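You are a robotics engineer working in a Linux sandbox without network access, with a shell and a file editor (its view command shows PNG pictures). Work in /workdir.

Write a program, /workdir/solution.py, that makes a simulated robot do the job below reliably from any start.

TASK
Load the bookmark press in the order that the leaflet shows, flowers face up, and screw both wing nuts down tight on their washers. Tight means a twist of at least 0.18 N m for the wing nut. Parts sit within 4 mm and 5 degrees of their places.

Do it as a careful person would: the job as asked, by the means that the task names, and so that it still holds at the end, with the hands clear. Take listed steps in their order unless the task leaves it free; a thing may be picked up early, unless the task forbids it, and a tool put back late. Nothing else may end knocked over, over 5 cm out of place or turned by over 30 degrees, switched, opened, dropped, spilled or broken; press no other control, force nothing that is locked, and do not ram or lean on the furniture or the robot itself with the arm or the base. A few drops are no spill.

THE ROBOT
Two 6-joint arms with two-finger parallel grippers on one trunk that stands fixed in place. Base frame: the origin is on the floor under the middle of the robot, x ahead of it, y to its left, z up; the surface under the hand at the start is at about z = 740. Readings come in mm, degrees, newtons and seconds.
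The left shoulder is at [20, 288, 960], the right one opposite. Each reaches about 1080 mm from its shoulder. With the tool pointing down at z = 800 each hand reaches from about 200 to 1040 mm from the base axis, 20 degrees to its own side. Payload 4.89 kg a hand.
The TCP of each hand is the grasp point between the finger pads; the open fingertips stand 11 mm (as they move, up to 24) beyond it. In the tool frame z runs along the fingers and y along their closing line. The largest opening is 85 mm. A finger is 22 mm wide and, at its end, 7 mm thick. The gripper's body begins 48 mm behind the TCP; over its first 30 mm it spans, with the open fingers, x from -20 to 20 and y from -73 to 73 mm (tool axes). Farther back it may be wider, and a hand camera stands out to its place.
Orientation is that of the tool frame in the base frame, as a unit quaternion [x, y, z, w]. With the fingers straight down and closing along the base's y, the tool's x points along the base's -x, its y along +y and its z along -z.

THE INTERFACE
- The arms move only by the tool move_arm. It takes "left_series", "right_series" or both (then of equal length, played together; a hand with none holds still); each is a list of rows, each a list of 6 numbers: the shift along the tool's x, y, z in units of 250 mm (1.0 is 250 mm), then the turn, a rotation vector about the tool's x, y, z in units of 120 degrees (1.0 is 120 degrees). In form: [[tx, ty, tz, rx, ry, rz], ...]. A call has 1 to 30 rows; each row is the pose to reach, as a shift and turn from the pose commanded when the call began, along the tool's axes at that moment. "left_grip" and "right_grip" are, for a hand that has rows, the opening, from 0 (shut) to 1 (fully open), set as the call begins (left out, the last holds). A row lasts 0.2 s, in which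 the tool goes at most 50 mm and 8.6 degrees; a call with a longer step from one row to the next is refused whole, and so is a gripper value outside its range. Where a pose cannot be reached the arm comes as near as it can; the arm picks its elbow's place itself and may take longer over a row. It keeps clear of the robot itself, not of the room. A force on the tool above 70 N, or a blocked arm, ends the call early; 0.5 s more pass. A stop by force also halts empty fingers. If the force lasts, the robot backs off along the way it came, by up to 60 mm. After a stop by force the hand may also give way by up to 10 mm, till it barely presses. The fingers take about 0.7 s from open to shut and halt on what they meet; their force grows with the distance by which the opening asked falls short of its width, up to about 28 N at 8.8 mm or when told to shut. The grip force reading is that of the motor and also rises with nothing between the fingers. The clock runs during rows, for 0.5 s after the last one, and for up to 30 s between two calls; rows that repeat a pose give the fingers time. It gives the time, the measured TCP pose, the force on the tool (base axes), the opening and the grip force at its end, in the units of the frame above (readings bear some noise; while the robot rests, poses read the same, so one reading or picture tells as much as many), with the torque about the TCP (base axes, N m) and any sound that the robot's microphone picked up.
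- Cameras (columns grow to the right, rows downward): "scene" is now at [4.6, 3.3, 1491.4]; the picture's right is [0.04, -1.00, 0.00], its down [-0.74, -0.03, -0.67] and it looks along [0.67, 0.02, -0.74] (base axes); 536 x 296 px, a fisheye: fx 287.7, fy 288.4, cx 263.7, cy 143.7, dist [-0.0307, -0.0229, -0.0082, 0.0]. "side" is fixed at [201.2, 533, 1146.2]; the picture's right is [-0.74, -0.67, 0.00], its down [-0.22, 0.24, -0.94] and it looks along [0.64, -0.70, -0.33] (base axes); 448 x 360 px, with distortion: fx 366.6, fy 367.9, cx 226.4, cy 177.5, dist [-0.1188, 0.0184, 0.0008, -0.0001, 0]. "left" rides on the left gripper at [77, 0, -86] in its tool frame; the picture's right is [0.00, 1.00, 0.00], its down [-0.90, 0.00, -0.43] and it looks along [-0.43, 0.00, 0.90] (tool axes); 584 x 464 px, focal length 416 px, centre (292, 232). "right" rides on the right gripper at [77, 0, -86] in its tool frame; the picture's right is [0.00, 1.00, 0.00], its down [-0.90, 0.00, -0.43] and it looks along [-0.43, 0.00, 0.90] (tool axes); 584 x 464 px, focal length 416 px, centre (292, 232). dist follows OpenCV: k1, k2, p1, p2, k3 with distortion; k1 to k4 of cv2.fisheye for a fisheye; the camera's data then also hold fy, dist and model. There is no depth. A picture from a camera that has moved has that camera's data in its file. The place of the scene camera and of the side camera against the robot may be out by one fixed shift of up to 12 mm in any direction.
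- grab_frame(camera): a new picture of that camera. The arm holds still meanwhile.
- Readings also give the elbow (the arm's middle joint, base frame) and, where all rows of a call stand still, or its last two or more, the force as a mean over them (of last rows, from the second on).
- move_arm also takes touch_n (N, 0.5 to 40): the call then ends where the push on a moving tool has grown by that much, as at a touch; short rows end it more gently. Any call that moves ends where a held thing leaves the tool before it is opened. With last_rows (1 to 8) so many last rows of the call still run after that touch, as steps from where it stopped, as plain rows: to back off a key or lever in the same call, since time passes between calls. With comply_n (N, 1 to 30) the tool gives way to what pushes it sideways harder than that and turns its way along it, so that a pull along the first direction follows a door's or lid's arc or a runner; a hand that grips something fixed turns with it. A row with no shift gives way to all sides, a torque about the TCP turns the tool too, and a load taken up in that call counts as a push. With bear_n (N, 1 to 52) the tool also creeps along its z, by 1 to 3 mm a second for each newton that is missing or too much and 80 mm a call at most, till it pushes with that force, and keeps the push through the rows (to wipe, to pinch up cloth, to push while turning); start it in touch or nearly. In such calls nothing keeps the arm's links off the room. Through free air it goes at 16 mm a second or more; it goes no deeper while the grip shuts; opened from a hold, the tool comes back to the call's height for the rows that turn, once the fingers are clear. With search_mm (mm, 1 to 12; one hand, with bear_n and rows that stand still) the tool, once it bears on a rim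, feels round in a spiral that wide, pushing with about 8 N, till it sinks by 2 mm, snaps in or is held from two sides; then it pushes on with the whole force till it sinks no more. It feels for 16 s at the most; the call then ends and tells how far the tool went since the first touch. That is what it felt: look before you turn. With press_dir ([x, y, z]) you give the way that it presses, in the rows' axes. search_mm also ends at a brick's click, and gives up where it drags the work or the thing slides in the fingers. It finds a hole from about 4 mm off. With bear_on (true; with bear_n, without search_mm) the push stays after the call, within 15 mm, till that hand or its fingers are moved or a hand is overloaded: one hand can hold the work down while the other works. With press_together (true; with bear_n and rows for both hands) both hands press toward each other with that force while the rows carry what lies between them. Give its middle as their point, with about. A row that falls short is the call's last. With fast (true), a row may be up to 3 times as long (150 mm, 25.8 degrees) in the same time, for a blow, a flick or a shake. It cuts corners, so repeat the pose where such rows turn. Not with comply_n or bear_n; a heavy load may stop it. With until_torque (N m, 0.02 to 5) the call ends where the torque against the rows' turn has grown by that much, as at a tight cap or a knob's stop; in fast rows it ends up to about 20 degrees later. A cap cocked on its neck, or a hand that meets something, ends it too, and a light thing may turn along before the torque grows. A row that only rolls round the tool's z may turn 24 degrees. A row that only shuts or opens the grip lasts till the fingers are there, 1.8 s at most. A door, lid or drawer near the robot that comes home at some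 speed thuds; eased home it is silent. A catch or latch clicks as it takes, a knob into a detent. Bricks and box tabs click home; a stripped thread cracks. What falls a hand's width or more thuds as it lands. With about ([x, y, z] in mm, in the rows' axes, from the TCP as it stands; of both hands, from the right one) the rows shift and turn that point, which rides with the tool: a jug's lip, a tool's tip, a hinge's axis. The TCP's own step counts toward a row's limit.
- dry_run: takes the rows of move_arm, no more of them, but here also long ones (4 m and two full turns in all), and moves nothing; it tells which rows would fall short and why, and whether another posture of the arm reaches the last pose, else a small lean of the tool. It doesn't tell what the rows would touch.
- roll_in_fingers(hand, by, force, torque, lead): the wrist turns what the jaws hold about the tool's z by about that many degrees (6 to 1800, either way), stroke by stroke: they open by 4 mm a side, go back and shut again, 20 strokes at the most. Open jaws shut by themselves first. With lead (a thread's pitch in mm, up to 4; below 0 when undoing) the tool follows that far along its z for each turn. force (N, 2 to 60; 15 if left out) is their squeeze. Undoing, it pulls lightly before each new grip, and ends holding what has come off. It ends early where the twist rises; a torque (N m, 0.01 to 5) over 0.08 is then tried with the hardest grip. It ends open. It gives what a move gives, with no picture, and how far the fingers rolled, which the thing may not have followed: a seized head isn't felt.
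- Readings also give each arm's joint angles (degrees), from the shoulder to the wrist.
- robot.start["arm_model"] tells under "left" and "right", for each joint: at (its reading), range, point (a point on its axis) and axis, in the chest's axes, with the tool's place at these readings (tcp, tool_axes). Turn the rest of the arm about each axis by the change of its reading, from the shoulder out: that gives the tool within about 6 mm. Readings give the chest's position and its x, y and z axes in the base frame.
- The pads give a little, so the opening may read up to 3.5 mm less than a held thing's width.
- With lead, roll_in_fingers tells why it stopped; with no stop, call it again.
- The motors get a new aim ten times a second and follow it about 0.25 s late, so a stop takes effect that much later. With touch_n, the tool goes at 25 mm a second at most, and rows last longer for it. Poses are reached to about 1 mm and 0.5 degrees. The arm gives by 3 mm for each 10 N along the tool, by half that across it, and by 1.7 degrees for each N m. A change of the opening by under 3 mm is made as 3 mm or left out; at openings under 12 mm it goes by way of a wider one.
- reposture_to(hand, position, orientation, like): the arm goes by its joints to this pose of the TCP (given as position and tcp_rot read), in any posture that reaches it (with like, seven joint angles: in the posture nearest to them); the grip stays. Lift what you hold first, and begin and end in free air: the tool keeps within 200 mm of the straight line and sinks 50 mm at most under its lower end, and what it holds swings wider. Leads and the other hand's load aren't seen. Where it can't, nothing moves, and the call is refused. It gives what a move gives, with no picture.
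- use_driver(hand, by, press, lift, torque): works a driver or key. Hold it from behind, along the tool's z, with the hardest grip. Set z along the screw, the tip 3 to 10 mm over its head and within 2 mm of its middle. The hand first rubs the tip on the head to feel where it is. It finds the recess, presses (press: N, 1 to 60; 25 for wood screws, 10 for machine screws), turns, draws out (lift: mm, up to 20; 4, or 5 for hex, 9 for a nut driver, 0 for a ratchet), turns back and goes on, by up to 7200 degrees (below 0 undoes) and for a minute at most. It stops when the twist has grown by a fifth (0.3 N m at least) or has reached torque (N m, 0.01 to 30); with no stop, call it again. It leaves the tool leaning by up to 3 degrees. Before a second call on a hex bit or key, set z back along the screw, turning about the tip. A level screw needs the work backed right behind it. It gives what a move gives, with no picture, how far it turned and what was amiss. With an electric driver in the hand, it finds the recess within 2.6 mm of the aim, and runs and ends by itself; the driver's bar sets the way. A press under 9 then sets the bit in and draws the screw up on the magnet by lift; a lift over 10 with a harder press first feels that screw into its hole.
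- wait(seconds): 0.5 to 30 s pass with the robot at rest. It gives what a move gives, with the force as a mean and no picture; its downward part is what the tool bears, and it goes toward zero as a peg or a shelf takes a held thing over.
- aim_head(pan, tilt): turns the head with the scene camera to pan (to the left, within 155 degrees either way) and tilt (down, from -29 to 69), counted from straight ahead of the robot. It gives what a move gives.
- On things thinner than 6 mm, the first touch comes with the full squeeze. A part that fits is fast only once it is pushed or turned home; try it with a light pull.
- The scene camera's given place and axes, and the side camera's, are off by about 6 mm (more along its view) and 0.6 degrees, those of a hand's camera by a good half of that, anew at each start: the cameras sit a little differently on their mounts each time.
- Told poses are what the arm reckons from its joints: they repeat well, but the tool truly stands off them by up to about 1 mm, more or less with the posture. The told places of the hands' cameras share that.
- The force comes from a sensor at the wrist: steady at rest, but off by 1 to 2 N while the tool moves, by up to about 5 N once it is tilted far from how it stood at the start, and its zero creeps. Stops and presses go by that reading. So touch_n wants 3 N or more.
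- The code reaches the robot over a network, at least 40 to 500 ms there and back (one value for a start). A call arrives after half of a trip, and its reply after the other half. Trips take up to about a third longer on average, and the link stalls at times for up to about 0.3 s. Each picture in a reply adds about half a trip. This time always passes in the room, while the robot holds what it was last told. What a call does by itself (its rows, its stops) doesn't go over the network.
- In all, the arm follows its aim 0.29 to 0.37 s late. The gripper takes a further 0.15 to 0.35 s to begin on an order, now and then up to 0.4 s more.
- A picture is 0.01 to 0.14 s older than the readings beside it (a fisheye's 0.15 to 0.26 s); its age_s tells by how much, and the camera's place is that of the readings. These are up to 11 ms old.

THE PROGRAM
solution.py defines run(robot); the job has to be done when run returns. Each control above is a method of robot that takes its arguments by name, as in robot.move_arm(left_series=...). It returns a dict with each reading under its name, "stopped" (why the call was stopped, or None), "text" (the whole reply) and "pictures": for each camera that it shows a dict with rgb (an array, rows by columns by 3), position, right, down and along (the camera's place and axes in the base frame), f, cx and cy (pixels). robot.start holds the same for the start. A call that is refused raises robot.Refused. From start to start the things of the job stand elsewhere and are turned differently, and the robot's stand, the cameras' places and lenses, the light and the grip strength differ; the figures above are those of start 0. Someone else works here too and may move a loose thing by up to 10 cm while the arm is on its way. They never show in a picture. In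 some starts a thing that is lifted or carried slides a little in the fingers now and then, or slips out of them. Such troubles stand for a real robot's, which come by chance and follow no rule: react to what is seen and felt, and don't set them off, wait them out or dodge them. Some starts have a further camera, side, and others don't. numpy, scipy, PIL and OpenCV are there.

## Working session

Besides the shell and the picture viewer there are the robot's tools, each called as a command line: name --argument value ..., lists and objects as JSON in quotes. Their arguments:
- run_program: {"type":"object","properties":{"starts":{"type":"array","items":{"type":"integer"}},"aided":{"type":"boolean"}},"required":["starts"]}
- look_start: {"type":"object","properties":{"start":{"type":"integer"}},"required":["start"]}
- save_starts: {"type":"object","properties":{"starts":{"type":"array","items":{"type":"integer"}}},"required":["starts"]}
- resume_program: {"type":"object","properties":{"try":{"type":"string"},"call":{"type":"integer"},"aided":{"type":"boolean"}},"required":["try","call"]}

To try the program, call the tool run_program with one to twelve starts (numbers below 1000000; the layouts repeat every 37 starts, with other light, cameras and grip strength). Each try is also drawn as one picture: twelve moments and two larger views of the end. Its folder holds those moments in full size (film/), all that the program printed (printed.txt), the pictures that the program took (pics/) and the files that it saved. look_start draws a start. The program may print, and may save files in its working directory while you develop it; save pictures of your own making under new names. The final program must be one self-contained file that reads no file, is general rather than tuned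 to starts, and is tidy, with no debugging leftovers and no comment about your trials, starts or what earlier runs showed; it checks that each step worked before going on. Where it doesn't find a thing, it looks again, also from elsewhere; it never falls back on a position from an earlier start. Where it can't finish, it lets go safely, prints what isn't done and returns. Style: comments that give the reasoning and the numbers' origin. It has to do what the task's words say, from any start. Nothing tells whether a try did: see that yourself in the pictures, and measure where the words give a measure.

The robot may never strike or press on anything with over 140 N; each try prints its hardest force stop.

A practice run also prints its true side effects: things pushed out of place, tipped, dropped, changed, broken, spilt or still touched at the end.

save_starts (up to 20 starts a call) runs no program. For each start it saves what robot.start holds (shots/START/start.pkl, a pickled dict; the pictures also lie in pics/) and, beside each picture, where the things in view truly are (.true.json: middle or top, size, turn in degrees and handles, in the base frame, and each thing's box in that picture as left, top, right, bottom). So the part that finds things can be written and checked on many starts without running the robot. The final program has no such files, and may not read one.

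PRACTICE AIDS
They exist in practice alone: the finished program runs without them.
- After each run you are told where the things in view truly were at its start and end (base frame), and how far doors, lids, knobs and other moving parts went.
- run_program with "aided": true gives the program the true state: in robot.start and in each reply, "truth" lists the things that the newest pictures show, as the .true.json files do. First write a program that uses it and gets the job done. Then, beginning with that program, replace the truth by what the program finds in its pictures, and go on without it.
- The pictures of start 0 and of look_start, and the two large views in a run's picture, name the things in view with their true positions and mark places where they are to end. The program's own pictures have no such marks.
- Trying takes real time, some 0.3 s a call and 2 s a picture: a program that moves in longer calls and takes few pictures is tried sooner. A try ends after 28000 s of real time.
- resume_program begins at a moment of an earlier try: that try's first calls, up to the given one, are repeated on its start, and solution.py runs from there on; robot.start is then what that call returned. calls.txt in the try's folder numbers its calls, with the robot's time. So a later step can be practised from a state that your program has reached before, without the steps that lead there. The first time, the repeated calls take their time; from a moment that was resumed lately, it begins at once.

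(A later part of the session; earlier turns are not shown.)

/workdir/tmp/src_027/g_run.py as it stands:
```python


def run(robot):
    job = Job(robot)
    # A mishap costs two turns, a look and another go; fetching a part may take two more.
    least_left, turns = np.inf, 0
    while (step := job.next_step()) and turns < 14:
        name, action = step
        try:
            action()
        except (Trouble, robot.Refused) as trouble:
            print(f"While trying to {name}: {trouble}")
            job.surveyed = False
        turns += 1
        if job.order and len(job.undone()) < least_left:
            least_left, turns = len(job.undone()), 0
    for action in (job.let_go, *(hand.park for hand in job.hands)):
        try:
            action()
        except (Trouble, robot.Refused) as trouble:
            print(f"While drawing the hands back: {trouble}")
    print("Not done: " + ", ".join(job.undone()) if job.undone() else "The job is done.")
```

```bash
cd /workdir; cat src/d_bench.py src/g_run.py src/c_fallen.py
```

```text
# ---------------------------------------------------------------------------------------------
# What is known of the table
# ---------------------------------------------------------------------------------------------
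class Press(Thing):
    """The base, with what has been put on it so far. Its two ends are called 1 and -1."""

    def __init__(self):
        super().__init__("base", np.zeros(6))
        self.layers = ["base"]
        self.fittings = {1: [], -1: []}    # "washer", "nut" and at last "tight", for either stud

    top = property(lambda self: self.z + sum(SIZE[kind][2] for kind in self.layers))

    def wants(self):
        """How many parts of each kind are still to go on."""
        kit = Counter(BLOTTERS + ("card",) * 4 + ("board",) + SMALL * 2)
        return kit - Counter(self.layers + self.fittings[1] + self.fittings[-1])

    def refit(self, view, free, within):
        """The top layer as a view from above shows its long sides; the ends may be hidden."""
        kind = self.layers[-1]
        layer = Thing(kind, [*self.xy, self.top - SIZE[kind][2], 0, 0, self.yaw])
        layer = refit(view, layer, free, within, slab_outline(kind, 2))
        if layer:
            layer.place[:2] -= unit(self.yaw) * (unit(self.yaw) @ (layer.xy - self.xy))
        return layer

    def hide_in(self, view):
        """Leave out of a view what the press and the parts on its studs cover."""
        view.hide(self.corners())
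        for end, parts in self.fittings.items():
            if parts:
                view.hide(self.nut(end).world(box_corners((-16, -16, -6), (16, 16, 24))))

    def stud(self, end):
        return Thing("stud", [*(self.xy + end * STUD_SPAN * unit(self.yaw)), self.z, 0, 0, 0])

    def nut(self, end, above=0.0):
        """A nut on this end's stud, so far above its washer."""
        return Thing("nut", [*self.stud(end).xy, self.top + SIZE["washer"][2] + above, 0, 0, 0])

    def near_end(self, hand):
        return min((1, -1), key=lambda end: hand.distance(self.stud(end).xy))

    def inward(self, end):
        """The tool's yaw that has the camera over this end's stud and the TCP over the middle."""
        return heading(-end * unit(self.yaw))

    def seen_at(self, xy, yaw, table):
        """Take over a sighting, so that the two ends keep their names."""
        self.place = np.array([*xy, table, 0, 0, self.yaw + half_turn(yaw - self.yaw)])

    def find_in(self, view, layers):
        """The last of these layers, if the view shows it with the studs through it."""
        *lower, kind = layers
        stack = sum(SIZE[layer][2] for layer in lower)
        underside = view.table + stack
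        guesses = guess_slabs(view, kind, underside) + [[*self.xy, underside, 0, 0, self.yaw]]
        # On the sides that face the camera, the plainest edge is the layer's or the whole stack's.
        return next((view.lay(slab, underside) for below in (stack, 0)
                     for slab in fit_slabs(view, kind, guesses, below)
                     if abs(slab.z - underside) < 10 and studs_show(view, slab)), None)

    def revise(self, view, end):
        """Take over what a view from above shows on the stud at this end of the board. Returns
        whether that differs from what was thought."""
        nut = self.nut(end)
        brass = view.tone(nut.world(ring_edge((0, 0, 0), 9.5, 36)[0]))[:, 2]
        metal = view.shows(nut.world(ring_edge((0, 0, HUB_TOP + 3), 5, 36)[0]), *METAL)
        debug("on stud", np.percentile(brass, [25, 50, 75]), metal.mean())
        shown = ["washer"] * bool(np.median(brass) < -0.55) + ["nut"] * bool(metal.mean() > 0.5)
        if differs := shown != self.fittings[end][:2]:
            self.fittings[end] = shown
        return differs


class Bench:
    """The loose parts, the press, the rests, and where nothing else takes up the table."""
    PITCH = 3.0

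    def __init__(self):
        self.loose, self.rests, self.press = [], [], Press()
        self.cells = grid(*WORK_AREA, self.PITCH)
        self.free = np.zeros(self.cells.shape[:2], bool)

    def map_table(self, views, movable=()):
        free = np.any([view.shows(at_height(self.cells, view.table), "table", "shade")
                       for view in views], 0)
        for thing in movable:
            # In the views a part's top and its shadow lie beside its outline.
            free |= thing.distance(self.cells) < 10 + 0.4 * (thing.top - thing.z)
        # The floor can have the table's colour, but the table's wooden rim parts the two.
        patches = ndimage.label(ndimage.binary_opening(free, iterations=2))[0]
        self.free = patches == np.bincount(patches[patches > 0]).argmax()

    def take_stock(self, views):
        """Find everything anew. Returns whether the press was seen."""
        press = self.press
        # After a mishap the last layer may not have stayed on.
        for layers in [press.layers] + [press.layers[:-1]] * (len(press.layers) > 1):
            tops = [top for view in views if (top := press.find_in(view, layers))]
            if tops:
                top = max(tops, key=lambda top: top.quality)
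                press.layers = layers
                press.seen_at(top.xy, top.yaw, views[0].table)
                break
        else:
            return False
        self.loose = []
        for view in views:
            press.hide_in(view)
        for kind, count in press.wants().items():
            things = [thing for view in views for thing in find_loose(view, kind)
                      if press.distance(thing.xy) > 6]
            self.loose += distinct(things, 12 if kind in SMALL else 45)[:count]
        if not self.rests:
            self.rests = [Thing("rest", [*sheet.xy, press.z, 0, 0, sheet.yaw])
                          for sheet in self.all(*SHEETS)]
        self.map_table(views, self.loose + [press])
        return True

    def all(self, *kinds):
        return [thing for thing in self.loose if thing.kind in kinds]

    def press_but(self, handled):
        """The stack and its studs as things to keep clear of, unless the base is being handled."""
        return [] if handled == "base" else [self.press, self.press.stud(1), self.press.stud(-1)]

    def missing(self):
        return self.press.wants() - Counter(thing.kind for thing in self.loose)

    def room(self, things):
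        """For each cell, how far off the nearest of these things is, or anything not of the kit."""
        free = self.free.copy()
        for thing in list(things) + self.rests:
            free &= thing.distance(self.cells) > 0
        return ndimage.distance_transform_edt(np.pad(free, 1))[1:-1, 1:-1] * self.PITCH

    def relief(self, carried):
        """For each cell, the height of what stands within 10 mm. What isn't of the kit is taken
        to be as tall as the studs."""
        press = self.press
        things = self.rests + self.loose + self.press_but(carried)
        heights, strange = np.full(self.free.shape, press.z), ~self.free
        for thing in things:
            near = thing.distance(self.cells) < 10
            heights[near] = np.maximum(heights[near], thing.top)
            strange &= ~near
        strange = ndimage.binary_opening(strange, iterations=2)    # specks don't count
        return np.where(ndimage.binary_dilation(strange, iterations=3), press.z + STUD_TOP, heights)

    def at_cells(self, values, xy):
        """What a map of the cells holds at these places."""
        return read_at(values.astype(np.float32), ((xy - WORK_AREA[0]) / self.PITCH)[..., ::-1])

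    def in_the_way(self, pose, opening, of, margin=3.0):
        """What the gripper would come nearer than this to, at a pose for the part named."""
        things = self.loose + self.rests * (of.kind in SMALL) + self.press_but(of.kind)
        points = pose[:3] + skin(opening) @ axes_of(pose).T
        return [thing for thing in things if thing is not of and thing.top > of.z + 1
                and thing.distance(pose[:2]) < 200 and thing.clearance(points) < margin]


def run(robot):
    job = Job(robot)

    def attempt(name, action):
        try:
            action()
        # A ValueError is that of a fit or a choice that had nothing to work on.
        except (Trouble, robot.Refused, ValueError) as trouble:
            print(f"While trying to {name}: {trouble}")
            job.surveyed = False

    # A mishap costs two turns, a look and another go, and so may bringing a part within reach.
    # Fourteen turns without headway mean that more of them won't help.
    least_left, turns = np.inf, 0
    while (step := job.next_step()) and turns < 14:
        attempt(*step)
        turns += 1
        if job.order and len(job.undone()) < least_left:
            least_left, turns = len(job.undone()), 0
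    attempt("let go", job.let_go)
    for hand in job.hands:
        attempt(f"draw the {hand.side} hand back", hand.park)
    print("Not done: " + ", ".join(job.undone()) if job.undone() else "The job is done.")


def find_fallen_slab(views, lost, others):
    """The slab that was lost here, at whatever slant it has come to lie; None if it doesn't show.
    Its colour has to show inside its outline and not outside, in all views at once."""
    names = [list(COLOURS).index(name) for name in ALIKE.get(lost.kind, [lost.kind])]
    evidence = []
    for view in views:
        for other in others:    # card, board and base would be taken for one another
            if {other.kind, lost.kind} <= set(ALIKE["card"]):
                view.hide(other.corners())
        image = np.where(np.isin(view.labels, names), 1, -1) * view.clear
        evidence.append(cv2.GaussianBlur(image.astype(np.float32), (0, 0), 1))
    points, weights = [], []    # rings inside and outside the outline, of 22 points each
    for beyond in (-8, -4, -1.3, 1.3, 4, 8):
        x, y = LENGTH / 2 + beyond, WIDTH / 2 + beyond
        points += [(along, side * y) for along in np.linspace(-78, 78, 7) for side in (1, -1)]
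        points += [(end * x, across) for across in np.linspace(-18, 18, 4) for end in (1, -1)]
        weights += [-np.sign(beyond)] * 22
    points = at_height(points, SIZE[lost.kind][2] / 2)

    def score(places):
        turns = Rotation.from_euler("xyz", places[:, 3:], degrees=True).as_matrix()
        world = points @ turns.transpose(0, 2, 1) + places[:, None, :3]
        return np.mean([read_at(image, view.project(world)) * weights
                        for image, view in zip(evidence, views)], (0, 2))

    # Scatter guesses, and breed from the best of them with less and less scatter.
    random, scope = np.random.default_rng(0), np.array([90, 90, 45, 40, 30, 60])
    middle = [*lost.xy, views[0].table + 40, 0, 0, lost.yaw]
    places = middle + scope * random.uniform(-1, 1, (12000, 6))
    for scatter in np.geomspace(0.25, 0.004, 40):
        best = places[np.argsort(-score(places))[:60]]
        brood = np.repeat(best, 12, 0) + scatter * scope * random.normal(size=(720, 6))
        places = np.vstack([best, brood])
    debug("fallen", best[0], score(best[:1]))
    # A slab in full view scores nearly 1, one that leans on the press about 0.55.
    return Thing(lost.kind, best[0]) if score(best[:1]) > 0.4 else None


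def find_fallen_small(views, kind, others):
    """The washer or nut that was lost; None if it doesn't show. It lies on the table or on one of
    the other things: at that height at which two views agree on its place."""
    find, pairs = find_washers if kind == "washer" else find_nuts, []
    alike = [other for other in others if other.kind == kind]
    for z in {views[0].table} | {round(other.top) for other in others if other.kind not in SMALL}:
        seen = [[thing for thing in find(view, z)
                 if all(other.distance(thing.xy) > 0 for other in alike)] for view in views]
        pairs += [(np.linalg.norm(one.xy - two.xy), one)
                  for lists in itertools.combinations(seen, 2)
                  for one, two in itertools.product(*lists)]
    apart, thing = min(pairs, key=lambda pair: pair[0], default=(np.inf, None))
    debug("fallen", apart, thing and thing.place)
    return thing if apart < 2.5 else None
```

```bash
cd /workdir; cat src/f_job.py | head -330
```

```text
# ---------------------------------------------------------------------------------------------
# The job
# ---------------------------------------------------------------------------------------------
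TWIST = 0.35       # N m: twice what the task asks, as the wrist's reading scatters by 0.03
WING_ROOM = 46     # an opening that clears a nut's wings however they stand


class Job:
    def __init__(self, robot):
        self.hands = [Hand(robot, "left"), Hand(robot, "right")]
        self.bench = Bench()
        self.press = self.bench.press
        self.order = None        # the layers as the leaflet shows them
        self.surveyed = False
        self.origin = None       # where the part in hand was taken from, and the tool's yaw there
        self.searches = []       # the goes that are left at fetching a part that has fallen

    def other(self, hand):
        return self.hands[hand is self.hands[0]]

    def use(self, hand):
        """This hand, with the other one out of its way."""
        self.other(hand).park()
        return hand

    # -- getting to know the table ----------------------------------------------------------------
    def look_around(self, hand, yaw):
        """Four views of this hand's side of the table, from 380 mm: about a pixel a millimetre."""
        self.use(hand)
        ys = (-90, 130) if hand.side == "left" else (-170, -430)
        views = []
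        for x, y in ((720, ys[0]), (930, ys[0]), (930, ys[1]), (720, ys[1])):
            views.append(hand.look_from(hand.viewpoint(np.array([x, y, hand.table]), 380, yaw)))
        return views

    def touch_table(self, hand, views):
        """Feel the table's height with shut fingers, on the roomiest bare spot in easy reach."""
        bench = Bench()
        bench.map_table(views)
        room = bench.room([]) * (hand.distance(bench.cells) < hand.span - 25)
        pose = make_pose(bench.cells.reshape(-1, 2)[room.argmax()], TABLE + tip_length(0))
        hand.travel(raised(pose, 25), opening=0)
        touched = hand.feel(raised(pose, -15))
        if not touched or abs(hand.position[2] - pose[2]) > 4:
            raise Trouble("the table wasn't felt where it should be")
        hand.table = hand.position[2] - tip_length(0)
        hand.go(raised(pose, 60), rest=0)

    def calibrate(self, hand, views):
        """Find how the camera really sits on the hand, from six views of one blotter's flowers."""
        sheets = [thing for view in views for kind in SHEETS for thing in find_loose(view, kind)]
        # The blotter's height has to be known: one that is level with the others is on its rest.
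        blotters = [sheet for sheet in sheets if sheet.kind in BLOTTERS
                    and abs(sheet.z - np.median([other.z for other in sheets])) < 4]
        if not blotters:
            raise Trouble("no blotter was seen")
        blotter = min(blotters, key=lambda thing: hand.distance(thing.xy))
        blotter.place[2] = hand.table + REST_TOP
        across, views = half_turn(blotter.yaw + 90), []
        # Turns about the tool tell where the camera is, changes of height how it is tilted, and
        # level shifts how it is turned.
        for yaw, height, ahead, aside in ((0, 85, 20, 0), (0, 160, 20, 70), (0, 160, -70, -70),
                                          (-90, 85, 0, 0), (90, 85, 0, 0), (120, 120, 20, 0)):
            yaw += across
            xy = blotter.xy + ahead * unit(yaw) + aside * unit(yaw + 90)
            views.append(hand.look_from(make_pose(xy, hand.table + height, yaw)))
        error, misfit = fit_mount(views, blotter)
        debug("cal", hand.side, hand.table, error, misfit)
        if misfit > 0.5:
            raise Trouble("the camera's views don't agree")
        hand.mount_error, hand.calibrated = error, True

    def survey(self):
        """Find the press and all loose parts; from other sides too, if any don't show."""
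        self.let_go()
        if self.searches:
            self.retrieve(*self.searches.pop(0))
            self.searches = []
        views = []
        for yaw in (0, 70, -70):
            for hand in self.hands:
                new = self.look_around(hand, yaw)
                if not hand.calibrated:
                    self.touch_table(hand, new)
                    self.calibrate(hand, [view.anew() for view in new])
                views += [view.anew() for view in new]
            self.surveyed = self.bench.take_stock(views)
            debug("stock", self.press.place, self.press.layers[-1], [(t.kind, *t.xy.astype(int).tolist()) for t in self.bench.loose])
            if self.surveyed and not self.bench.missing():
                return
        if not self.surveyed:
            raise Trouble("the press wasn't seen")

    def study_leaflet(self):
        """The leaflet stands behind the kit, at some 1130 mm. The hand that is leant toward it has
        its camera below the fingers, so the picture is upside down."""
        hand = self.use(self.hands[1])
        middle = np.mean([thing.xy[1] for thing in self.bench.rests + [self.press]])
        for x, aside in itertools.product((790, 750), (0, -60, 60, -120, 120)):
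            view = hand.look_from(make_pose((x, middle + aside), TABLE + 260, 0, (54, 0)))
            self.order = read_leaflet(view.rgb[::-1, ::-1])
            if self.order:
                print("The leaflet's order:", ", ".join(self.order))
                hand.park()
                return
        hand.park()
        raise Trouble("the leaflet couldn't be read")

    # -- close looks ------------------------------------------------------------------------------
    def look_at(self, hand, thing, yaw):
        """Measure a loose part's place from nearby, just before it is touched. Returns whether
        it is still where the plans were made for."""
        distance, row = (200, 110) if thing.kind in SMALL else (230, 220)
        pose = hand.viewpoint(np.array([*thing.xy, thing.top]), distance, yaw, row)
        view = self.use(hand).look_from(raised(pose, max(0, TRAVEL_Z - pose[2])))
        others = [other for other in self.bench.all(thing.kind) if other is not thing]
        seen = min((seen for seen in find_loose(view, thing.kind)
                    if all(other.distance(seen.xy) > 0 for other in others)),
                   key=lambda seen: np.linalg.norm(seen.xy - thing.xy), default=None)
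        if seen is None:
            raise Trouble(f"the {thing.kind} isn't where it was")
        if thing.kind in BLOTTERS and not face_of(view, seen)[1]:
            raise Trouble(f"the {thing.kind} blotter doesn't lie flowers up")
        moved = np.linalg.norm(seen.xy - thing.xy)
        # A picture tells a part's height to 2 or 3 mm; what it can lie on tells the rest.
        supports = hand.table + np.array([0, REST_TOP] if thing.kind in SHEETS else [0])
        thing.place = view.lay(seen, supports[np.abs(supports - seen.z).argmin()]).place
        return moved < 8

    def look_at_press(self, hand, end):
        """Check the top layer, and measure the studs from straight above the one at this end: the
        layers have 1.2 mm of play on them, which is all that the next one has to spare."""
        press, kind = self.press, self.press.layers[-1]
        pose = hand.camera_over(press.stud(end).xy, TRAVEL_Z, press.inward(end))
        view = self.use(hand).look_from(pose)
        press.place[2] = hand.table
        top = press.refit(view, (0, 1, 2, 5), 7)
        debug("top", kind, top and (top.top - press.top, face_of(view, top)))
        if top is None or abs(top.top - press.top) > 5 or face_of(view, top)[0] != kind:
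            raise Trouble(f"the press doesn't show where it was, with the {kind} on top")
        press.seen_at(top.xy, top.yaw, hand.table)
        near = None if "nut" in press.fittings[end] else find_stud(view, press.stud(end), 6)
        if near is None and kind == "board":    # a nut's hub hides the stud's end
            near = find_hub(view, press.nut(end, 4))
        if near is None:
            raise Trouble("the stud doesn't show where it should")
        press.place[:2] += near - press.stud(end).xy
        if "nut" not in press.fittings[-end]:
            far, _, found = fit_outline(view, flanks_outline(press.top - press.z + 8),
                                        press.stud(-end).place, (0, 1), (6, 3, 2))
            debug("far", far - press.stud(-end).place, found)
            if found[:2].min() > 0.5:
                yaw = heading(far[:2] - near)
                press.seen_at(near + STUD_SPAN * unit(yaw), yaw, hand.table)
        return view

    # -- taking and putting down ------------------------------------------------------------------
    def pick(self, grip):
        """Take a part that has just been looked at."""
        hand, thing, pose = grip.hand, grip.thing, grip.pose()
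        self.use(hand).travel(raised(pose, 24), opening=grip.opening, rest=3)
        view = hand.look()
        if thing is self.press:
            there = thing.refit(view, (0, 1), 3)
        else:
            self.press.hide_in(view)
            hidden = thing.kind in SMALL and view.sees(thing.corners()).mean() < 0.5
            there = hidden or refit(view, thing, (0, 1), 3)
        if not there:
            raise Trouble(f"the {thing.kind} has been moved")
        if hand.feel(pose, step=4):
            if hand.position[2] > pose[2] + 1.5:
                raise Trouble(f"the fingers met something beside the {thing.kind}")
            pose[2] = hand.position[2] + 0.5
        hand.settle(pose, 0.5)
        gap = hand.grip(0)
        debug("pick", hand.side, thing.kind, thing.place, "miss", hand.pose - pose, "gap", gap)
        if not GRIP_WIDTH[thing.kind] - 4 < gap < grip.widest + 2.5:
            raise Trouble(f"the {thing.kind} wasn't gripped")
        # The pads have centred it, and turned it into line unless they hold a nut's wing tips.
        across = unit(pose[3] + 90)
        thing.place[:2] -= across * (across @ (thing.xy - hand.position[:2]))
        if gap < GRIP_WIDTH[thing.kind] + 5:
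            thing.place[5] += half_turn(hand.pose[3] - thing.yaw)
        hand.take(thing)
        self.origin = thing.place.copy(), pose[3]
        if thing is not self.press:
            self.bench.loose.remove(thing)

    def carry(self, hand, *poses):
        """Take the load through these poses no higher than it takes to clear things by 6 mm, so
        that it has little way to fall if it slips."""
        relief, bulk = self.bench.relief(hand.held), hand.bulk()
        height, last = -np.inf, hand.aim

        def reach(pose):
            if np.abs(hand.aim - [*pose[:2], height, *pose[3:]]).max() > 1:
                hand.go(raised(pose, height - pose[2]), step=25, rest=0)

        for goal in poses:
            way = goal - last
            count = max(np.linalg.norm(way[:2]) / 8, np.abs(way[3:]).max() / 4)
            for pose in np.linspace(last, goal, int(count) + 2):
                points = bulk @ axes_of(pose).T
                below = self.bench.at_cells(relief, pose[:2] + points[:, :2])
                least = (below - points[:, 2]).max() + 6
                if least > height:
                    if np.isfinite(height):
                        reach(last)
                    height = max(least + 3, hand.aim[2])
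                    reach(last)
                last = pose
            reach(goal)

    def check_hold(self, hand, view):
        """Measure how the part lies in the fingers. Returns how far that differs from before."""
        before = hand.load()
        free = {"washer": (0, 1), "nut": (0, 1, 5)}.get(hand.held, (0, 1, 2, 4, 5))
        thing = refit(view, before, free, 7, held_washer_outline if hand.held == "washer" else None)
        if thing is None:
            raise Trouble(f"the {hand.held} doesn't sit in the fingers as it should")
        slid = np.linalg.norm(thing.corners() - before.corners(), axis=1).max()
        # A small part is seen at a slant here, less well than it was before the grip.
        if thing.kind not in SMALL or np.linalg.norm(thing.xy - before.xy) > 0.8:
            hand.take(thing)
        return slid

    def release(self, hand, opening):
        hand.grip(opening)
        hand.held = None
        hand.go(raised(hand.aim, 24), step=10, rest=0)

    def put_down(self, hand, xy, z, yaw):
        """Lay the load down level, its underside's middle at this place."""
        pose = hand.pose_for(xy, z + 0.3, yaw)
        self.carry(hand, pose)
        hand.feel(pose, step=3)
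        thing = hand.load()
        self.release(hand, hand.gap + 12)
        if thing.kind == "base":
            self.press.place = np.array([*thing.xy, z, 0, 0, thing.yaw])
        else:
            self.bench.loose.append(Thing(thing.kind, [*thing.xy, z, 0, 0, thing.yaw]))

    def put_back(self, hand):
        """Put the load down where it was taken from, the fingers standing as they did there."""
        place, yaw = self.origin
        self.put_down(hand, place[:2], place[2], hand.load().yaw + yaw - hand.aim[3])

    def retrieve(self, hand, lost, go):
        """Find a part that has slipped out of the fingers here, and lay it out anew. Each further
        go looks from other sides."""
        views = []
        for yaw in (-90, -10, 70):
            pose = hand.viewpoint(np.array([*lost.xy, hand.table + 20]), 310, yaw + 25 * go, 215)
            views.append(self.use(hand).look_from(pose))
        if lost.kind in SMALL:
            self.retrieve_small(hand, lost, views)
        else:
            self.retrieve_slab(hand, lost, views, go)

    def retrieve_small(self, hand, lost, views):
        """Take a fallen washer or nut to a free spot."""
        bench, press = self.bench, self.press
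        # It may have fallen onto a stud, which is where it was to go.
        for end in (1, -1):
            if (press.layers[-1] == "board" and press.stud(end).distance(lost.xy) < 12
                    and press.revise(self.look_at_press(hand, end), end)):
                return
        fitted = [Thing(lost.kind, press.stud(end).place)
                  for end, parts in press.fittings.items() if lost.kind in parts]
        thing = find_fallen_small(views, lost.kind, bench.loose + bench.rests + [press] + fitted)
        if thing is None:
            raise Trouble(f"the fallen {lost.kind} doesn't show")
        bench.loose.append(thing)
        try:
            self.shift(thing, just_seen=True)
        finally:
            bench.loose = [other for other in bench.loose if other is not thing]

    def retrieve_slab(self, hand, lost, views, go):
        """Put a fallen slab back where it was taken from. Each go tries the next best grip."""
        press, kind = self.press, lost.kind
        # It may have fallen onto the studs, which is where it was to go.
        if kind != "base" and any(press.find_in(view, press.layers + [kind]) for view in views):
            press.layers.append(kind)
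            return
        slab = find_fallen_slab(views, lost, self.bench.loose + [press] * (kind != "base"))
        if slab is None or not (poses := fallen_grips(self.bench, hand, slab)):
            raise Trouble(f"the fallen {kind} can't be got at")
        pose = poses[go % len(poses)]
        # The fingers come along their own line, and go on till they touch what the slab lies on.
        along = np.append(axes_of(pose)[:, 2], [0, 0, 0])
        hand.travel(pose + along * (TRAVEL_Z - pose[2]) / along[2], opening=WIDTH + 12)
        hand.feel(pose + 4 * along, step=4)
        if abs(hand.grip(0, hand.aim - 0.4 * along) - WIDTH) > 4:
            raise Trouble(f"the fallen {kind} wasn't gripped")
        hand.take(slab)
        self.put_back(hand)

    # -- bringing things within reach -------------------------------------------------------------
    def shift(self, thing, keep_off=(), just_seen=False):
        """Take a small part to where either hand can grip it plainly."""
        grip = (find_grip(self.bench, thing, self.hands)
                or find_grip(self.bench, thing, self.hands, rough=True))
        if grip is None:
            raise Trouble(f"no hand can get at the {thing.kind}")
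        spot = choose_spot(self.bench, grip, self.hands, keep_off)
        if just_seen or self.look_at(grip.hand, thing, grip.yaw):
            self.pick(grip)
            self.put_down(grip.hand, spot, grip.hand.table, thing.yaw)

    def plain_grip(self, slab, hand, yaw):
        """The grip of a slab nearest to this yaw, once no small part lies under the fingers."""
        grip = Grip(hand, slab, min(tool_yaws(slab.yaw), key=lambda other: abs(other - yaw)))
        for thing in self.bench.in_the_way(grip.pose(), grip.opening, slab):
            if thing.kind in SMALL:
                self.shift(thing, [slab])
        return grip

    def site_press(self):
        """Set the bare base where both hands can work on it."""
        site, in_the_way = choose_site(self.bench, self.hands)
        debug("site", site.place, [(t.kind, t.xy) for t in in_the_way])
        for thing in in_the_way:
            self.shift(thing, [site])
        hand = nearest(self.hands, self.press)
        grip = self.plain_grip(self.press, hand, 0)
```

```bash
cd /workdir; cat src/f_job.py | tail -n +331; sed -n 196,268p runs/030_start122/log.txt | cut -c1-400
```

```text
        end = min((1, -1), key=lambda end: abs(self.press.inward(end) - grip.yaw))
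        self.look_at_press(hand, end)
        self.pick(grip)
        turn = min(tool_yaws(site.yaw) - hand.aim[3], key=abs)
        self.put_down(hand, site.xy, hand.table, self.press.yaw + turn)

    def rake(self, slab):
        """Draw a slab nearer with two fingertips behind its far edge. A leant tool reaches 100 mm
        farther than an upright one, but couldn't grip so thin an edge."""
        hand, way = nearest(self.hands, slab), raked(slab, self.hands)
        for thing in self.bench.all(*SMALL):
            met = min(thing.distance(footprint(place.xy, place.yaw)).min() for place in way) < 2
            # One that lies too near the slab to be gripped is pushed along.
            if met and find_grip(self.bench, thing, self.hands, rough=True):
                return self.shift(thing, way)
        yaw = half_turn(slab.yaw + 90)
        opening = 40    # so open, the fingers pass between a rest's battens
        tips = max(slab.z + (-0.7 if on_rest(hand, slab) else 1.0), slab.top - 9)

        def behind(place, gap):
            for lean in range(0, 45, 2):    # leant farther, the camera would graze the table
                # The fingers' leaning flank meets the slab's upper edge before their tips do.
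                beyond = WIDTH / 2 + gap + (slab.top - tips) * np.tan(np.radians(lean))
                pose = edge_pose(place.xy + beyond * unit(yaw), tips, yaw, lean, opening)
                if hand.reaches(pose):
                    return pose
            raise Trouble(f"the {slab.kind} is out of reach")

        start, stroke = behind(slab, 7), [behind(place, 0) for place in way]
        debug("rake", hand.side, slab.kind, slab.place, start, stroke[-1], [t.kind for p in stroke for t in self.bench.in_the_way(p, opening, slab)])
        hand.travel(raised(start, 24), opening=opening, rest=3)
        if hand.feel(start, step=3):
            raise Trouble(f"the fingers met something behind the {slab.kind}")
        hand.go(*stroke, step=5, touch_n=10)
        clear = shifted(hand.aim, 5 * unit(yaw))
        hand.go(clear, raised(clear, 24), step=10, rest=0)
        slab.place = way[-1].place

    # -- loading ----------------------------------------------------------------------------------
    def load_layer(self, kind):
        """Put a sheet or the top board on the press, or do what has to come before that."""
        press = self.press
        slabs = self.bench.all(kind)
        if not slabs:
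            raise Trouble(f"no {kind} is to be seen")
        # Of the cards, the one that is easiest to reach.
        slab = min(slabs, key=lambda slab: nearest(self.hands, slab).distance(slab.xy))
        hand = nearest(self.hands, slab)
        end = press.near_end(hand)
        grip = self.plain_grip(slab, hand, press.inward(end))
        self.look_at_press(hand, end)
        if not self.look_at(hand, slab, grip.yaw):
            return
        if not hand.reaches(raised(grip.pose(), 30)):
            return self.rake(slab)
        self.pick(grip)
        self.thread_slab(hand, end)
        # A sheet is let go of a little high, as the fingertips stand out below it.
        self.lower(hand, press.top + (3.5 if kind in SHEETS else 0.3))
        self.release(hand, WIDTH + 14)
        press.layers.append(kind)

    def thread_slab(self, hand, end):
        """Bring the holes over the studs, the nearer of which shows through its hole, and start
        the slab on them."""
        press, stud = self.press, self.press.stud(end)
        yaw = hand.load().yaw + press.inward(end) - hand.aim[3]
        yaw = press.yaw + 180 * round((yaw - press.yaw) / 180)
        # It comes in end-on along the line of the studs: should it fall on one, it then tips
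        # lengthwise and stays face up, where a sidelong fall would roll it over.
        axis = end * unit(press.yaw)
        beside = shifted(hand.aim, max(LENGTH + 15 - (hand.load().xy - press.xy) @ axis, 0) * axis)
        gate = hand.pose_for(press.xy + (LENGTH + 15) * axis, 0, yaw)
        self.carry(hand, beside, gate)
        hand.go(raised(hand.aim, stud.top + 15 - hand.load().z), rest=0)
        for _ in range(5):
            pose = hand.pose_for(press.xy, stud.top + 5, yaw)
            hand.travel(pose, height=pose[2])
            hand.settle(pose)
            view = hand.look()
            if self.check_hold(hand, view) > 1.5:
                continue
            # The arm's own error changes by up to 1.5 mm between the two looks at this stud.
            seen = find_stud(view, stud, 2.4)
            if seen is None or np.linalg.norm(seen - stud.xy) > 2.0:
                raise Trouble("the stud doesn't show through the hole")
            pose = hand.pose_for(press.xy + seen - stud.xy, stud.top + 5, yaw)
            hand.settle(pose)
            hand.feel(raised(pose, -13))
            # A slab that has come down on a stud's end tilts in the fingers before it is felt.
            slid = self.check_hold(hand, hand.look())
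            debug("in", hand.pose[2] - pose[2], slid, hand.force)
            if slid < 2.0 and hand.load().z < stud.top - 4:
                return
        raise Trouble(f"the {hand.held} wouldn't go on the studs")

    def lower(self, hand, z):
        """Slide the held part down the studs. Its rubbing on them may be taken for a touch."""
        pose = raised(hand.aim, z - hand.load().z)
        for _ in range(3):
            if not hand.feel(pose, step=5) or hand.position[2] < pose[2] + 2:
                break
        debug("lower", hand.pose - pose, hand.force)

    def fit(self, kind):
        """Put a washer or a nut on one of the studs that wait for it."""
        press, things = self.press, self.bench.all(kind)
        if not things:
            raise Trouble(f"no {kind} is to be seen")
        ends = [end for end, parts in press.fittings.items() if len(parts) == SMALL.index(kind)]
        ways = [(grip, end) for hand, end, thing in itertools.product(self.hands, ends, things)
                if hand.distance(press.stud(end).xy) < hand.span
                and (grip := find_grip(self.bench, thing, [hand]))]
        if not ways:
            return self.shift(things[0])
        grip, end = min(ways, key=lambda way: way[0].hand.distance(way[0].thing.xy)
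                        + way[0].hand.distance(press.stud(way[1]).xy))
        hand = grip.hand
        if press.revise(self.look_at_press(hand, end), end):
            raise Trouble("the stud doesn't carry what it should")
        if not self.look_at(hand, grip.thing, grip.yaw):
            return
        self.pick(grip)
        self.start_on_stud(hand, end)
        if kind == "washer":
            self.lower(hand, press.top + 1)
            self.release(hand, GRIP_WIDTH[kind] + 12)
        else:
            # The thread takes within a turn, if the nut is pushed lightly meanwhile.
            hand.roll(220, 8, bear_n=6)
            hand.grip(WING_ROOM)
            hand.aim = hand.pose.copy()
            self.release(hand, WING_ROOM)
        press.fittings[end].append(kind)

    def start_on_stud(self, hand, end):
        """Bring the held washer or nut over the stud's end, and 7 mm down on it."""
        stud = self.press.stud(end)
        # A nut is set on with the wrist wound back for its first turn.
        yaw = hand.load().yaw + (110 - hand.aim[3] if hand.held == "nut" else 0)
        self.carry(hand, hand.pose_for(stud.xy, 0, yaw))
        for _ in range(3):
            hand.go(raised(hand.aim, stud.top + 6 - hand.load().z), rest=2)
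            self.check_hold(hand, hand.look())
            pose = hand.pose_for(stud.xy, stud.top + 3, yaw)
            hand.settle(pose, 0.25)
            hand.feel(raised(pose, -10.5), step=1.5)
            debug("start", "-", hand.load().z - stud.top, hand.force)
            if hand.load().z < stud.top - 4:
                return
        raise Trouble(f"the {hand.held} wouldn't go on the stud")

    # -- tightening -------------------------------------------------------------------------------
    def hold_press(self, hand, end):
        """Clamp this end of the press, which would spin at a third of the twist. The hand leans out
        to leave the other one room, and its body stays above a nut at this end."""
        press, away = self.press, end * unit(self.press.yaw)
        pose = make_pose(press.xy + 70 * away, hand.table + 33, press.inward(end), -25 * away)
        pose[:3] -= tip_length(WIDTH) * axes_of(pose)[:, 2]
        hand.travel(raised(pose, 70), opening=80)
        if hand.feel(pose, step=5) or abs(hand.grip(0) - WIDTH) > 3:
            raise Trouble("the press couldn't be held")

    def tighten(self, end):
        """Screw the nut at this end down in half turns, with the hand of its side."""
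        press = self.press
        hand = self.hands[int(press.stud(end).xy[1] < press.xy[1])]
        view = self.look_at_press(hand, end)
        if press.revise(view, end):
            raise Trouble("the stud doesn't carry what it should")
        nut = press.nut(end)
        middle = hand.facing(nut.xy)
        wings = wing_heading(view, press.nut(end, 4).place)[0]
        # The pads are long enough to hold the hub from this one height all its way down.
        pose = make_pose(nut.xy, nut.z + 2.5 + tip_length(GRIP_WIDTH["nut"]),
                         middle + 45 + half_turn(wings - middle - 45))
        hand.travel(raised(pose, 45), opening=WING_ROOM)
        self.hold_press(self.other(hand), -end)
        if hand.feel(pose, step=4):
            raise Trouble("the fingers met something beside the nut")
        # The thread's pitch is 1 mm and the nut takes it 7 mm above the washer: 14 half turns.
        for stroke in range(20):
            # A light push in the first stroke, in case the thread hasn't taken yet.
            if self.turn_nut(hand, pose, middle - 90, {} if stroke else {"bear_n": 4}):
                break
            hand.roll(-180, 24)
            pose[3] = hand.aim[3]
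        else:
            raise Trouble("the nut doesn't come tight")
        height = nut_height(hand.look(), nut)
        debug("seated", height)
        if height > 2.5:
            raise Trouble("the nut has jammed above its washer")
        press.fittings[end].append("tight")
        self.let_go()

    def turn_nut(self, hand, pose, last_yaw, push):
        """One stroke: grip, turn as far as this yaw, let go. Returns whether the nut is tight."""
        zero, twist = hand.torque[2], 0.0
        if hand.grip(0, pose) < 10:
            raise Trouble("the nut wasn't gripped")
        # A turning wrist reads up to 0.12 N m off, so a stop only says when to look closer.
        while (twist < TWIST and hand.aim[3] > last_yaw + 1
               and hand.roll(hand.aim[3] - last_yaw, 12, until_torque=0.2, **push)):
            # At rest the reading is true. The hub slips in the pads until the wings bear on them;
            # from there the twist rises by 0.1 N m a degree.
            for _ in range(6):
                hand.roll(2.0 if hand.torque[2] - zero < TWIST / 2 else 1.2, 3)
                debug("twist", hand.pose[3], hand.torque[2] - zero)
                if (twist := hand.torque[2] - zero) >= TWIST:
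                    break
        debug("stroke", twist, hand.gap, hand.pose, hand.force, hand.torque)
        hand.grip(WING_ROOM)
        return twist >= TWIST

    # -- the whole --------------------------------------------------------------------------------
    def let_go(self):
        """Put back what a hand still holds, open the fingers, and raise both hands."""
        for hand in self.hands:
            if hand.held and hand.grip(0) > GRIP_WIDTH[hand.held] - 5:
                self.put_back(hand)
            elif hand.held:
                self.searches = [(hand, hand.load(), go) for go in range(4)]
            hand.held = None
            if hand.aim[2] < TRAVEL_Z - 1:
                hand.grip(hand.gap + 14)
                hand.move(raised(hand.aim, TRAVEL_Z - hand.aim[2]), step=15)

    def undone(self):
        """The steps that are still to do, in words."""
        press = self.press
        layers = self.order[len(press.layers):] if self.order else ["all the layers"]
        return [f"put on {kind}" for kind in layers] + [
            words for parts in press.fittings.values()
            for words in ("put on a washer", "put on a wing nut", "tighten it")[len(parts):]]

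    def next_step(self):
        """What is to be done now, as a name and a call; None when the job is done."""
        press, fittings = self.press, self.press.fittings
        if not self.surveyed:
            return "look over the table", self.survey
        if self.order is None:
            return "read the leaflet", self.study_leaflet
        if all("tight" in parts for parts in fittings.values()):
            return None
        if not well_sited(self.bench, self.hands):
            return "bring the press within both hands' reach", self.site_press
        if len(press.layers) < len(self.order):
            kind = self.order[len(press.layers)]
            return f"put on layer {len(press.layers)} ({kind})", lambda: self.load_layer(kind)
        if not all(fittings.values()):
            return "put on a washer", lambda: self.fit("washer")
        for end, parts in fittings.items():
            if parts[-1] == "nut":
                return "tighten a wing nut", lambda: self.tighten(end)
        return "put on a wing nut", lambda: self.fit("nut")
#88 settle<pick<load_layer move_arm {'left_series': '4 rows to [-0.2, -0.1, 0.0, 0.0, -0.1, 0.0]'}
   t=196.0 p=[851.5 109.8 768.2 -87.   -0.1  -0.2] F=[-0.4, 0.3, 0.3] T=[-0.05, -0.06, 0.01] gap=66.4 
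#89 grip<pick<load_layer move_arm {'left_series': '6 rows to [0.0, 0.0, 0.0, 0.0, 0.0, 0.0]', 'left_grip': 0.0}
   t=198.4 p=[851.4 109.8 768.3 -87.   -0.1  -0.2] F=[-0.5, 0.3, 0.5] T=[-0.03, -0.07, 0.01] gap=53.9 
   >> pick left white [851.16 109.49 749.4    0.     0.   -87.15] miss [ 0.24  0.31  0.4   0.14 -0.07 -0.25] gap 53.9
#90 reach<carry<thread_slab move_arm {'left_series': '2 rows to [-0.0, -0.0, -10.4, 0.0, 0.0, 0.0]'}
   t=199.8 p=[851.5 109.8 778.3 -87.   -0.1  -0.2] F=[-0.4, -0.3, -0.5] T=[0.03, -0.06, 0.0] gap=53.9 
#91 reach<carry<thread_slab move_arm {'left_series': '2 rows to [-7.7, -13.6, -0.0, -0.0, 0.0, 0.3]'}
   t=201.0 p=[838.2 101.4 778.1 -87.5  -0.1  -0.2] F=[0.0, 0.2, -0.2] T=[-0.03, 0.01, 0.0] gap=53.9 
#92 reach<carry<thread_slab move_arm {'left_series': '2 rows to [-0.0, -0.0, -4.2, -0.0, 0.0, -0.0]'}
   t=202.3 p=[837.8 101.7 782.8 -87.5  -0.1  -0.2] F=[1.0, -0.2, -0.3] T=[0.03, 0.14, 0.0] gap=53.9 
#93 reach<carry<thread_slab move_arm {'left_series': '3 rows to [-15.5, -26.9, 0.1, 0.0, 0.0, 0.5]'}
   t=203.7 p=[811.7  84.4 782.7 -88.1   0.1   0.2] F=[-0.1, -0.4, 0.1] T=[0.05, -0.01, -0.01] gap=53.9 
#94 reach<carry<thread_slab move_arm {'left_series': '2 rows to [0.1, 0.1, -3.9, 0.0, -0.1, -0.0]'}
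   t=204.9 p=[811.9  84.9 786.6 -88.1  -0.1  -0.2] F=[0.2, -0.5, -0.3] T=[0.06, 0.04, 0.0] gap=53.9 
#95 reach<carry<thread_slab move_arm {'left_series': '6 rows to [-54.9, -93.9, 0.3, 0.0, -0.1, 1.9]'}
   t=206.5 p=[734.7  35.4 786.4 -89.4   0.3  -0.2] F=[0.1, 0.1, -0.3] T=[-0.02, 0.03, 0.02] gap=3.5 NOTE ['stopped in row 5 (left hand): the held thing left the tool; the commanded pose is now the measured one']
   >> STEP 95 look over the table
#96 grip<let_go<survey move_arm {'left_series': '6 rows to [0.0, 0.0, 0.0, 0.0, 0.0, 0.0]', 'left_grip': 0.0}
   t=208.5 p=[734.6  35.4 786.4 -89.4   0.2  -0.2] F=[0.4, -0.3, -0.2] T=[0.04, 0.07, 0.01] gap=0.0 
#97 grip<let_go<survey move_arm {'left_series': '6 rows to [0.0, 0.0, 0.0, 0.0, 0.0, 0.0]', 'left_grip': 0.16}
   t=211.2 p=[734.6  35.4 786.4 -89.4   0.2  -0.2] F=[0.3, -0.3, -0.4] T=[0.04, 0.06, 0.01] gap=14.1 
#98 let_go<survey move_arm {'left_series': '8 rows to [-0.2, 0.4, -84.6, 0.0, 0.0, 0.0]'}
   t=213.6 p=[734.3  35.4 871.4 -89.4   0.2  -0.2] F=[-0.1, 0.1, 0.0] T=[-0.01, 0.0, -0.01] gap=14.1 
#99 travel<retrieve<survey move_arm {'left_series': '6 rows to [44.4, 1.0, -88.2, 0.2, 0.2, 0.6]', 'left_grip': 1.0}
   t=215.6 p=[734.1  80.3 958.9 -89.8  -0.1  -0.1] F=[0.1, -0.3, -0.4] T=[0.01, 0.01, -0.01] gap=84.7 
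#100 retrieve<survey grab_frame {'camera': 'left'}
   >> view 28
#101 travel<retrieve<survey move_arm {'left_series': '13 rows to [-37.2, -44.1, -0.0, -0.0, 0.0, -80.0]', 'left_grip': 1.0}
   t=219.3 p=[690.3  43.5 959.  -10.    0.2   0.1] F=[0.5, -0.4, 0.2] T=[0.05, 0.07, 0.0] gap=84.7 
#102 retrieve<survey grab_frame {'camera': 'left'}
   >> view 29
#103 travel<retrieve<survey move_arm {'left_series': '14 rows to [-37.2, -44.4, -0.0, -0.0, 0.1, -80.0]', 'left_grip': 1.0}
   t=223.3 p=[719.3  -6.9 958.7  69.8  -0.2   0. ] F=[0.3, -0.2, 0.4] T=[0.01, 0.05, 0.02] gap=84.7 
#104 retrieve<survey grab_frame {'camera': 'left'}
   >> view 30
#105 travel<look_around<survey move_arm {'left_series': '12 rows to [88.0, -0.9, -59.7, 0.0, -0.0, 69.9]', 'left_grip': 1.0}
   t=226.9 p=[ 689.4  -90.4 1018.9   -0.     0.3    0.1] F=[-0.6, 0.5, 0.4] T=[-0.09, -0.08, 0.01] gap=84.7 
#106 look_around<survey grab_frame {'camera': 'left'}
   >> view 31
#107 travel<look_around<survey move_arm {'left_series': '7 rows to [-144.8, 38.4, 18.2, 8.1, -13.7, -0.0]', 'left_grip': 1.0}
   t=229.4 p=[ 834.9  -51.7 1000.8   -0.1   13.9   -8.1] F=[-1.1, 0.0, -0.2] T=[-0.01, -0.13, 0.0] gap=84.7 
#108 look_around<survey grab_frame {'camera': 'left'}
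   >> view 32
#109 travel<look_around<survey move_arm {'left_series': '8 rows to [-52.3, 184.7, -29.6, -6.8, 10.0, 0.1]', 'left_grip': 1.0}
   t=232.2 p=[ 881.7  136.3 1015.6   -0.2    3.8   -1.2] F=[-0.3, -0.6, 0.6] T=[0.08, -0.04, 0.02] gap=84.7 
#110 look_around<survey grab_frame {'camera': 'left'}
   >> view 33
#111 travel<look_around<survey move_arm {'left_series': '8 rows to [191.0, -6.6, -15.3, -1.2, 3.8, -0.1]', 'left_grip': 1.0}
   t=234.9 p=[ 689.9  130.  1018.4   -0.     0.     0. ] F=[0.0, -0.5, 1.0] T=[0.07, 0.0, 0.0] gap=84.7 
#112 look_around<survey grab_frame {'camera': 'left'}
   >> view 34
#113 travel<park<use move_arm {'left_series': '6 rows to [150.2, 100.0, -1.3, 0.0, 0.0, 0.0]'}
   t=237.3 p=[ 539.7  229.1 1019.     0.1    0.1    0. ] F=[-0.2, -0.9, 0.7] T=[0.13, -0.02, 0.01] gap=84.7 
#114 travel<look_around<survey move_arm {'right_series': '12 rows to [-150.4, 319.8, 1.8, -0.0, -0.1, 0.0]', 'right_grip': 1.0}
   t=240.5 p=[ 688.9 -168.5 1017.2    0.2   -0.3   -0.2] F=[0.8, 0.0, 0.1] T=[0.0, 0.11, 0.0] gap=85.1 
#115 look_around<survey grab_frame {'camera': 'right'}
   >> view 35
#116 travel<look_around<survey move_arm {'right_series': '8 rows to [-191.7, -5.9, 2.2, -1.2, -3.9, 0.1]', 'right_grip': 1.0}
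   t=243.2 p=[ 880.4 -173.8 1014.9    0.2    3.7    0.9] F=[-0.2, 0.5, 0.2] T=[-0.09, -0.01, 0.01] gap=85.1 
#117 look_around<survey grab_frame {'camera': 'right'}
   >> view 36
#118 travel<look_around<survey move_arm {'right_series': '10 rows to [-18.9, -255.0, -6.2, 1.1, 3.8, 0.1]', 'right_grip': 1.0}
   t=246.3 p=[ 899.7 -428.8 1018.1    0.2    0.1    0.1] F=[0.5, 0.5, 0.3] T=[-0.07, 0.08, 0.0] gap=85.1 
#119 look_around<survey grab_frame {'camera': 'right'}
   >> view 37
#120 travel<look_around<survey move_arm {'right_series': '9 rows to [209.9, -0.1, -0.1, 0.0, 0.0, 0.1]', 'right_grip': 1.0}
   t=249.2 p=[ 689.9 -429.  1017.6    0.2   -0.2   -0.1] F=[0.9, 0.6, 0.3] T=[-0.08, 0.13, -0.01] gap=85.1 
#121 look_around<survey grab_frame {'camera': 'right'}
   >> view 38
   >> stock [769.97  57.84 740.4    0.     0.    93.  ] white [('pink', 668, -362), ('blue', 834, -396), ('green', 680, 104), ('card', 918, -414), ('card', 751, -379), ('card', 936, 112), ('board', 939, -106), ('washer', 832, -25), ('washer', 671, -32), ('nut', 720, -14), ('nut', 1130, -193)]
#122 travel<park<use move_arm {'right_series': '6 rows to [150.3, -60.1, -1.9, -0.0, -0.1, 0.1]'}
   t=259.5 p=[ 539.3 -489.6 1019.9   -0.2   -0.2    0. ] F=[0.6, 0.6, 0.1] T=[-0.09, 0.1, 0.0] gap=85.1 
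```

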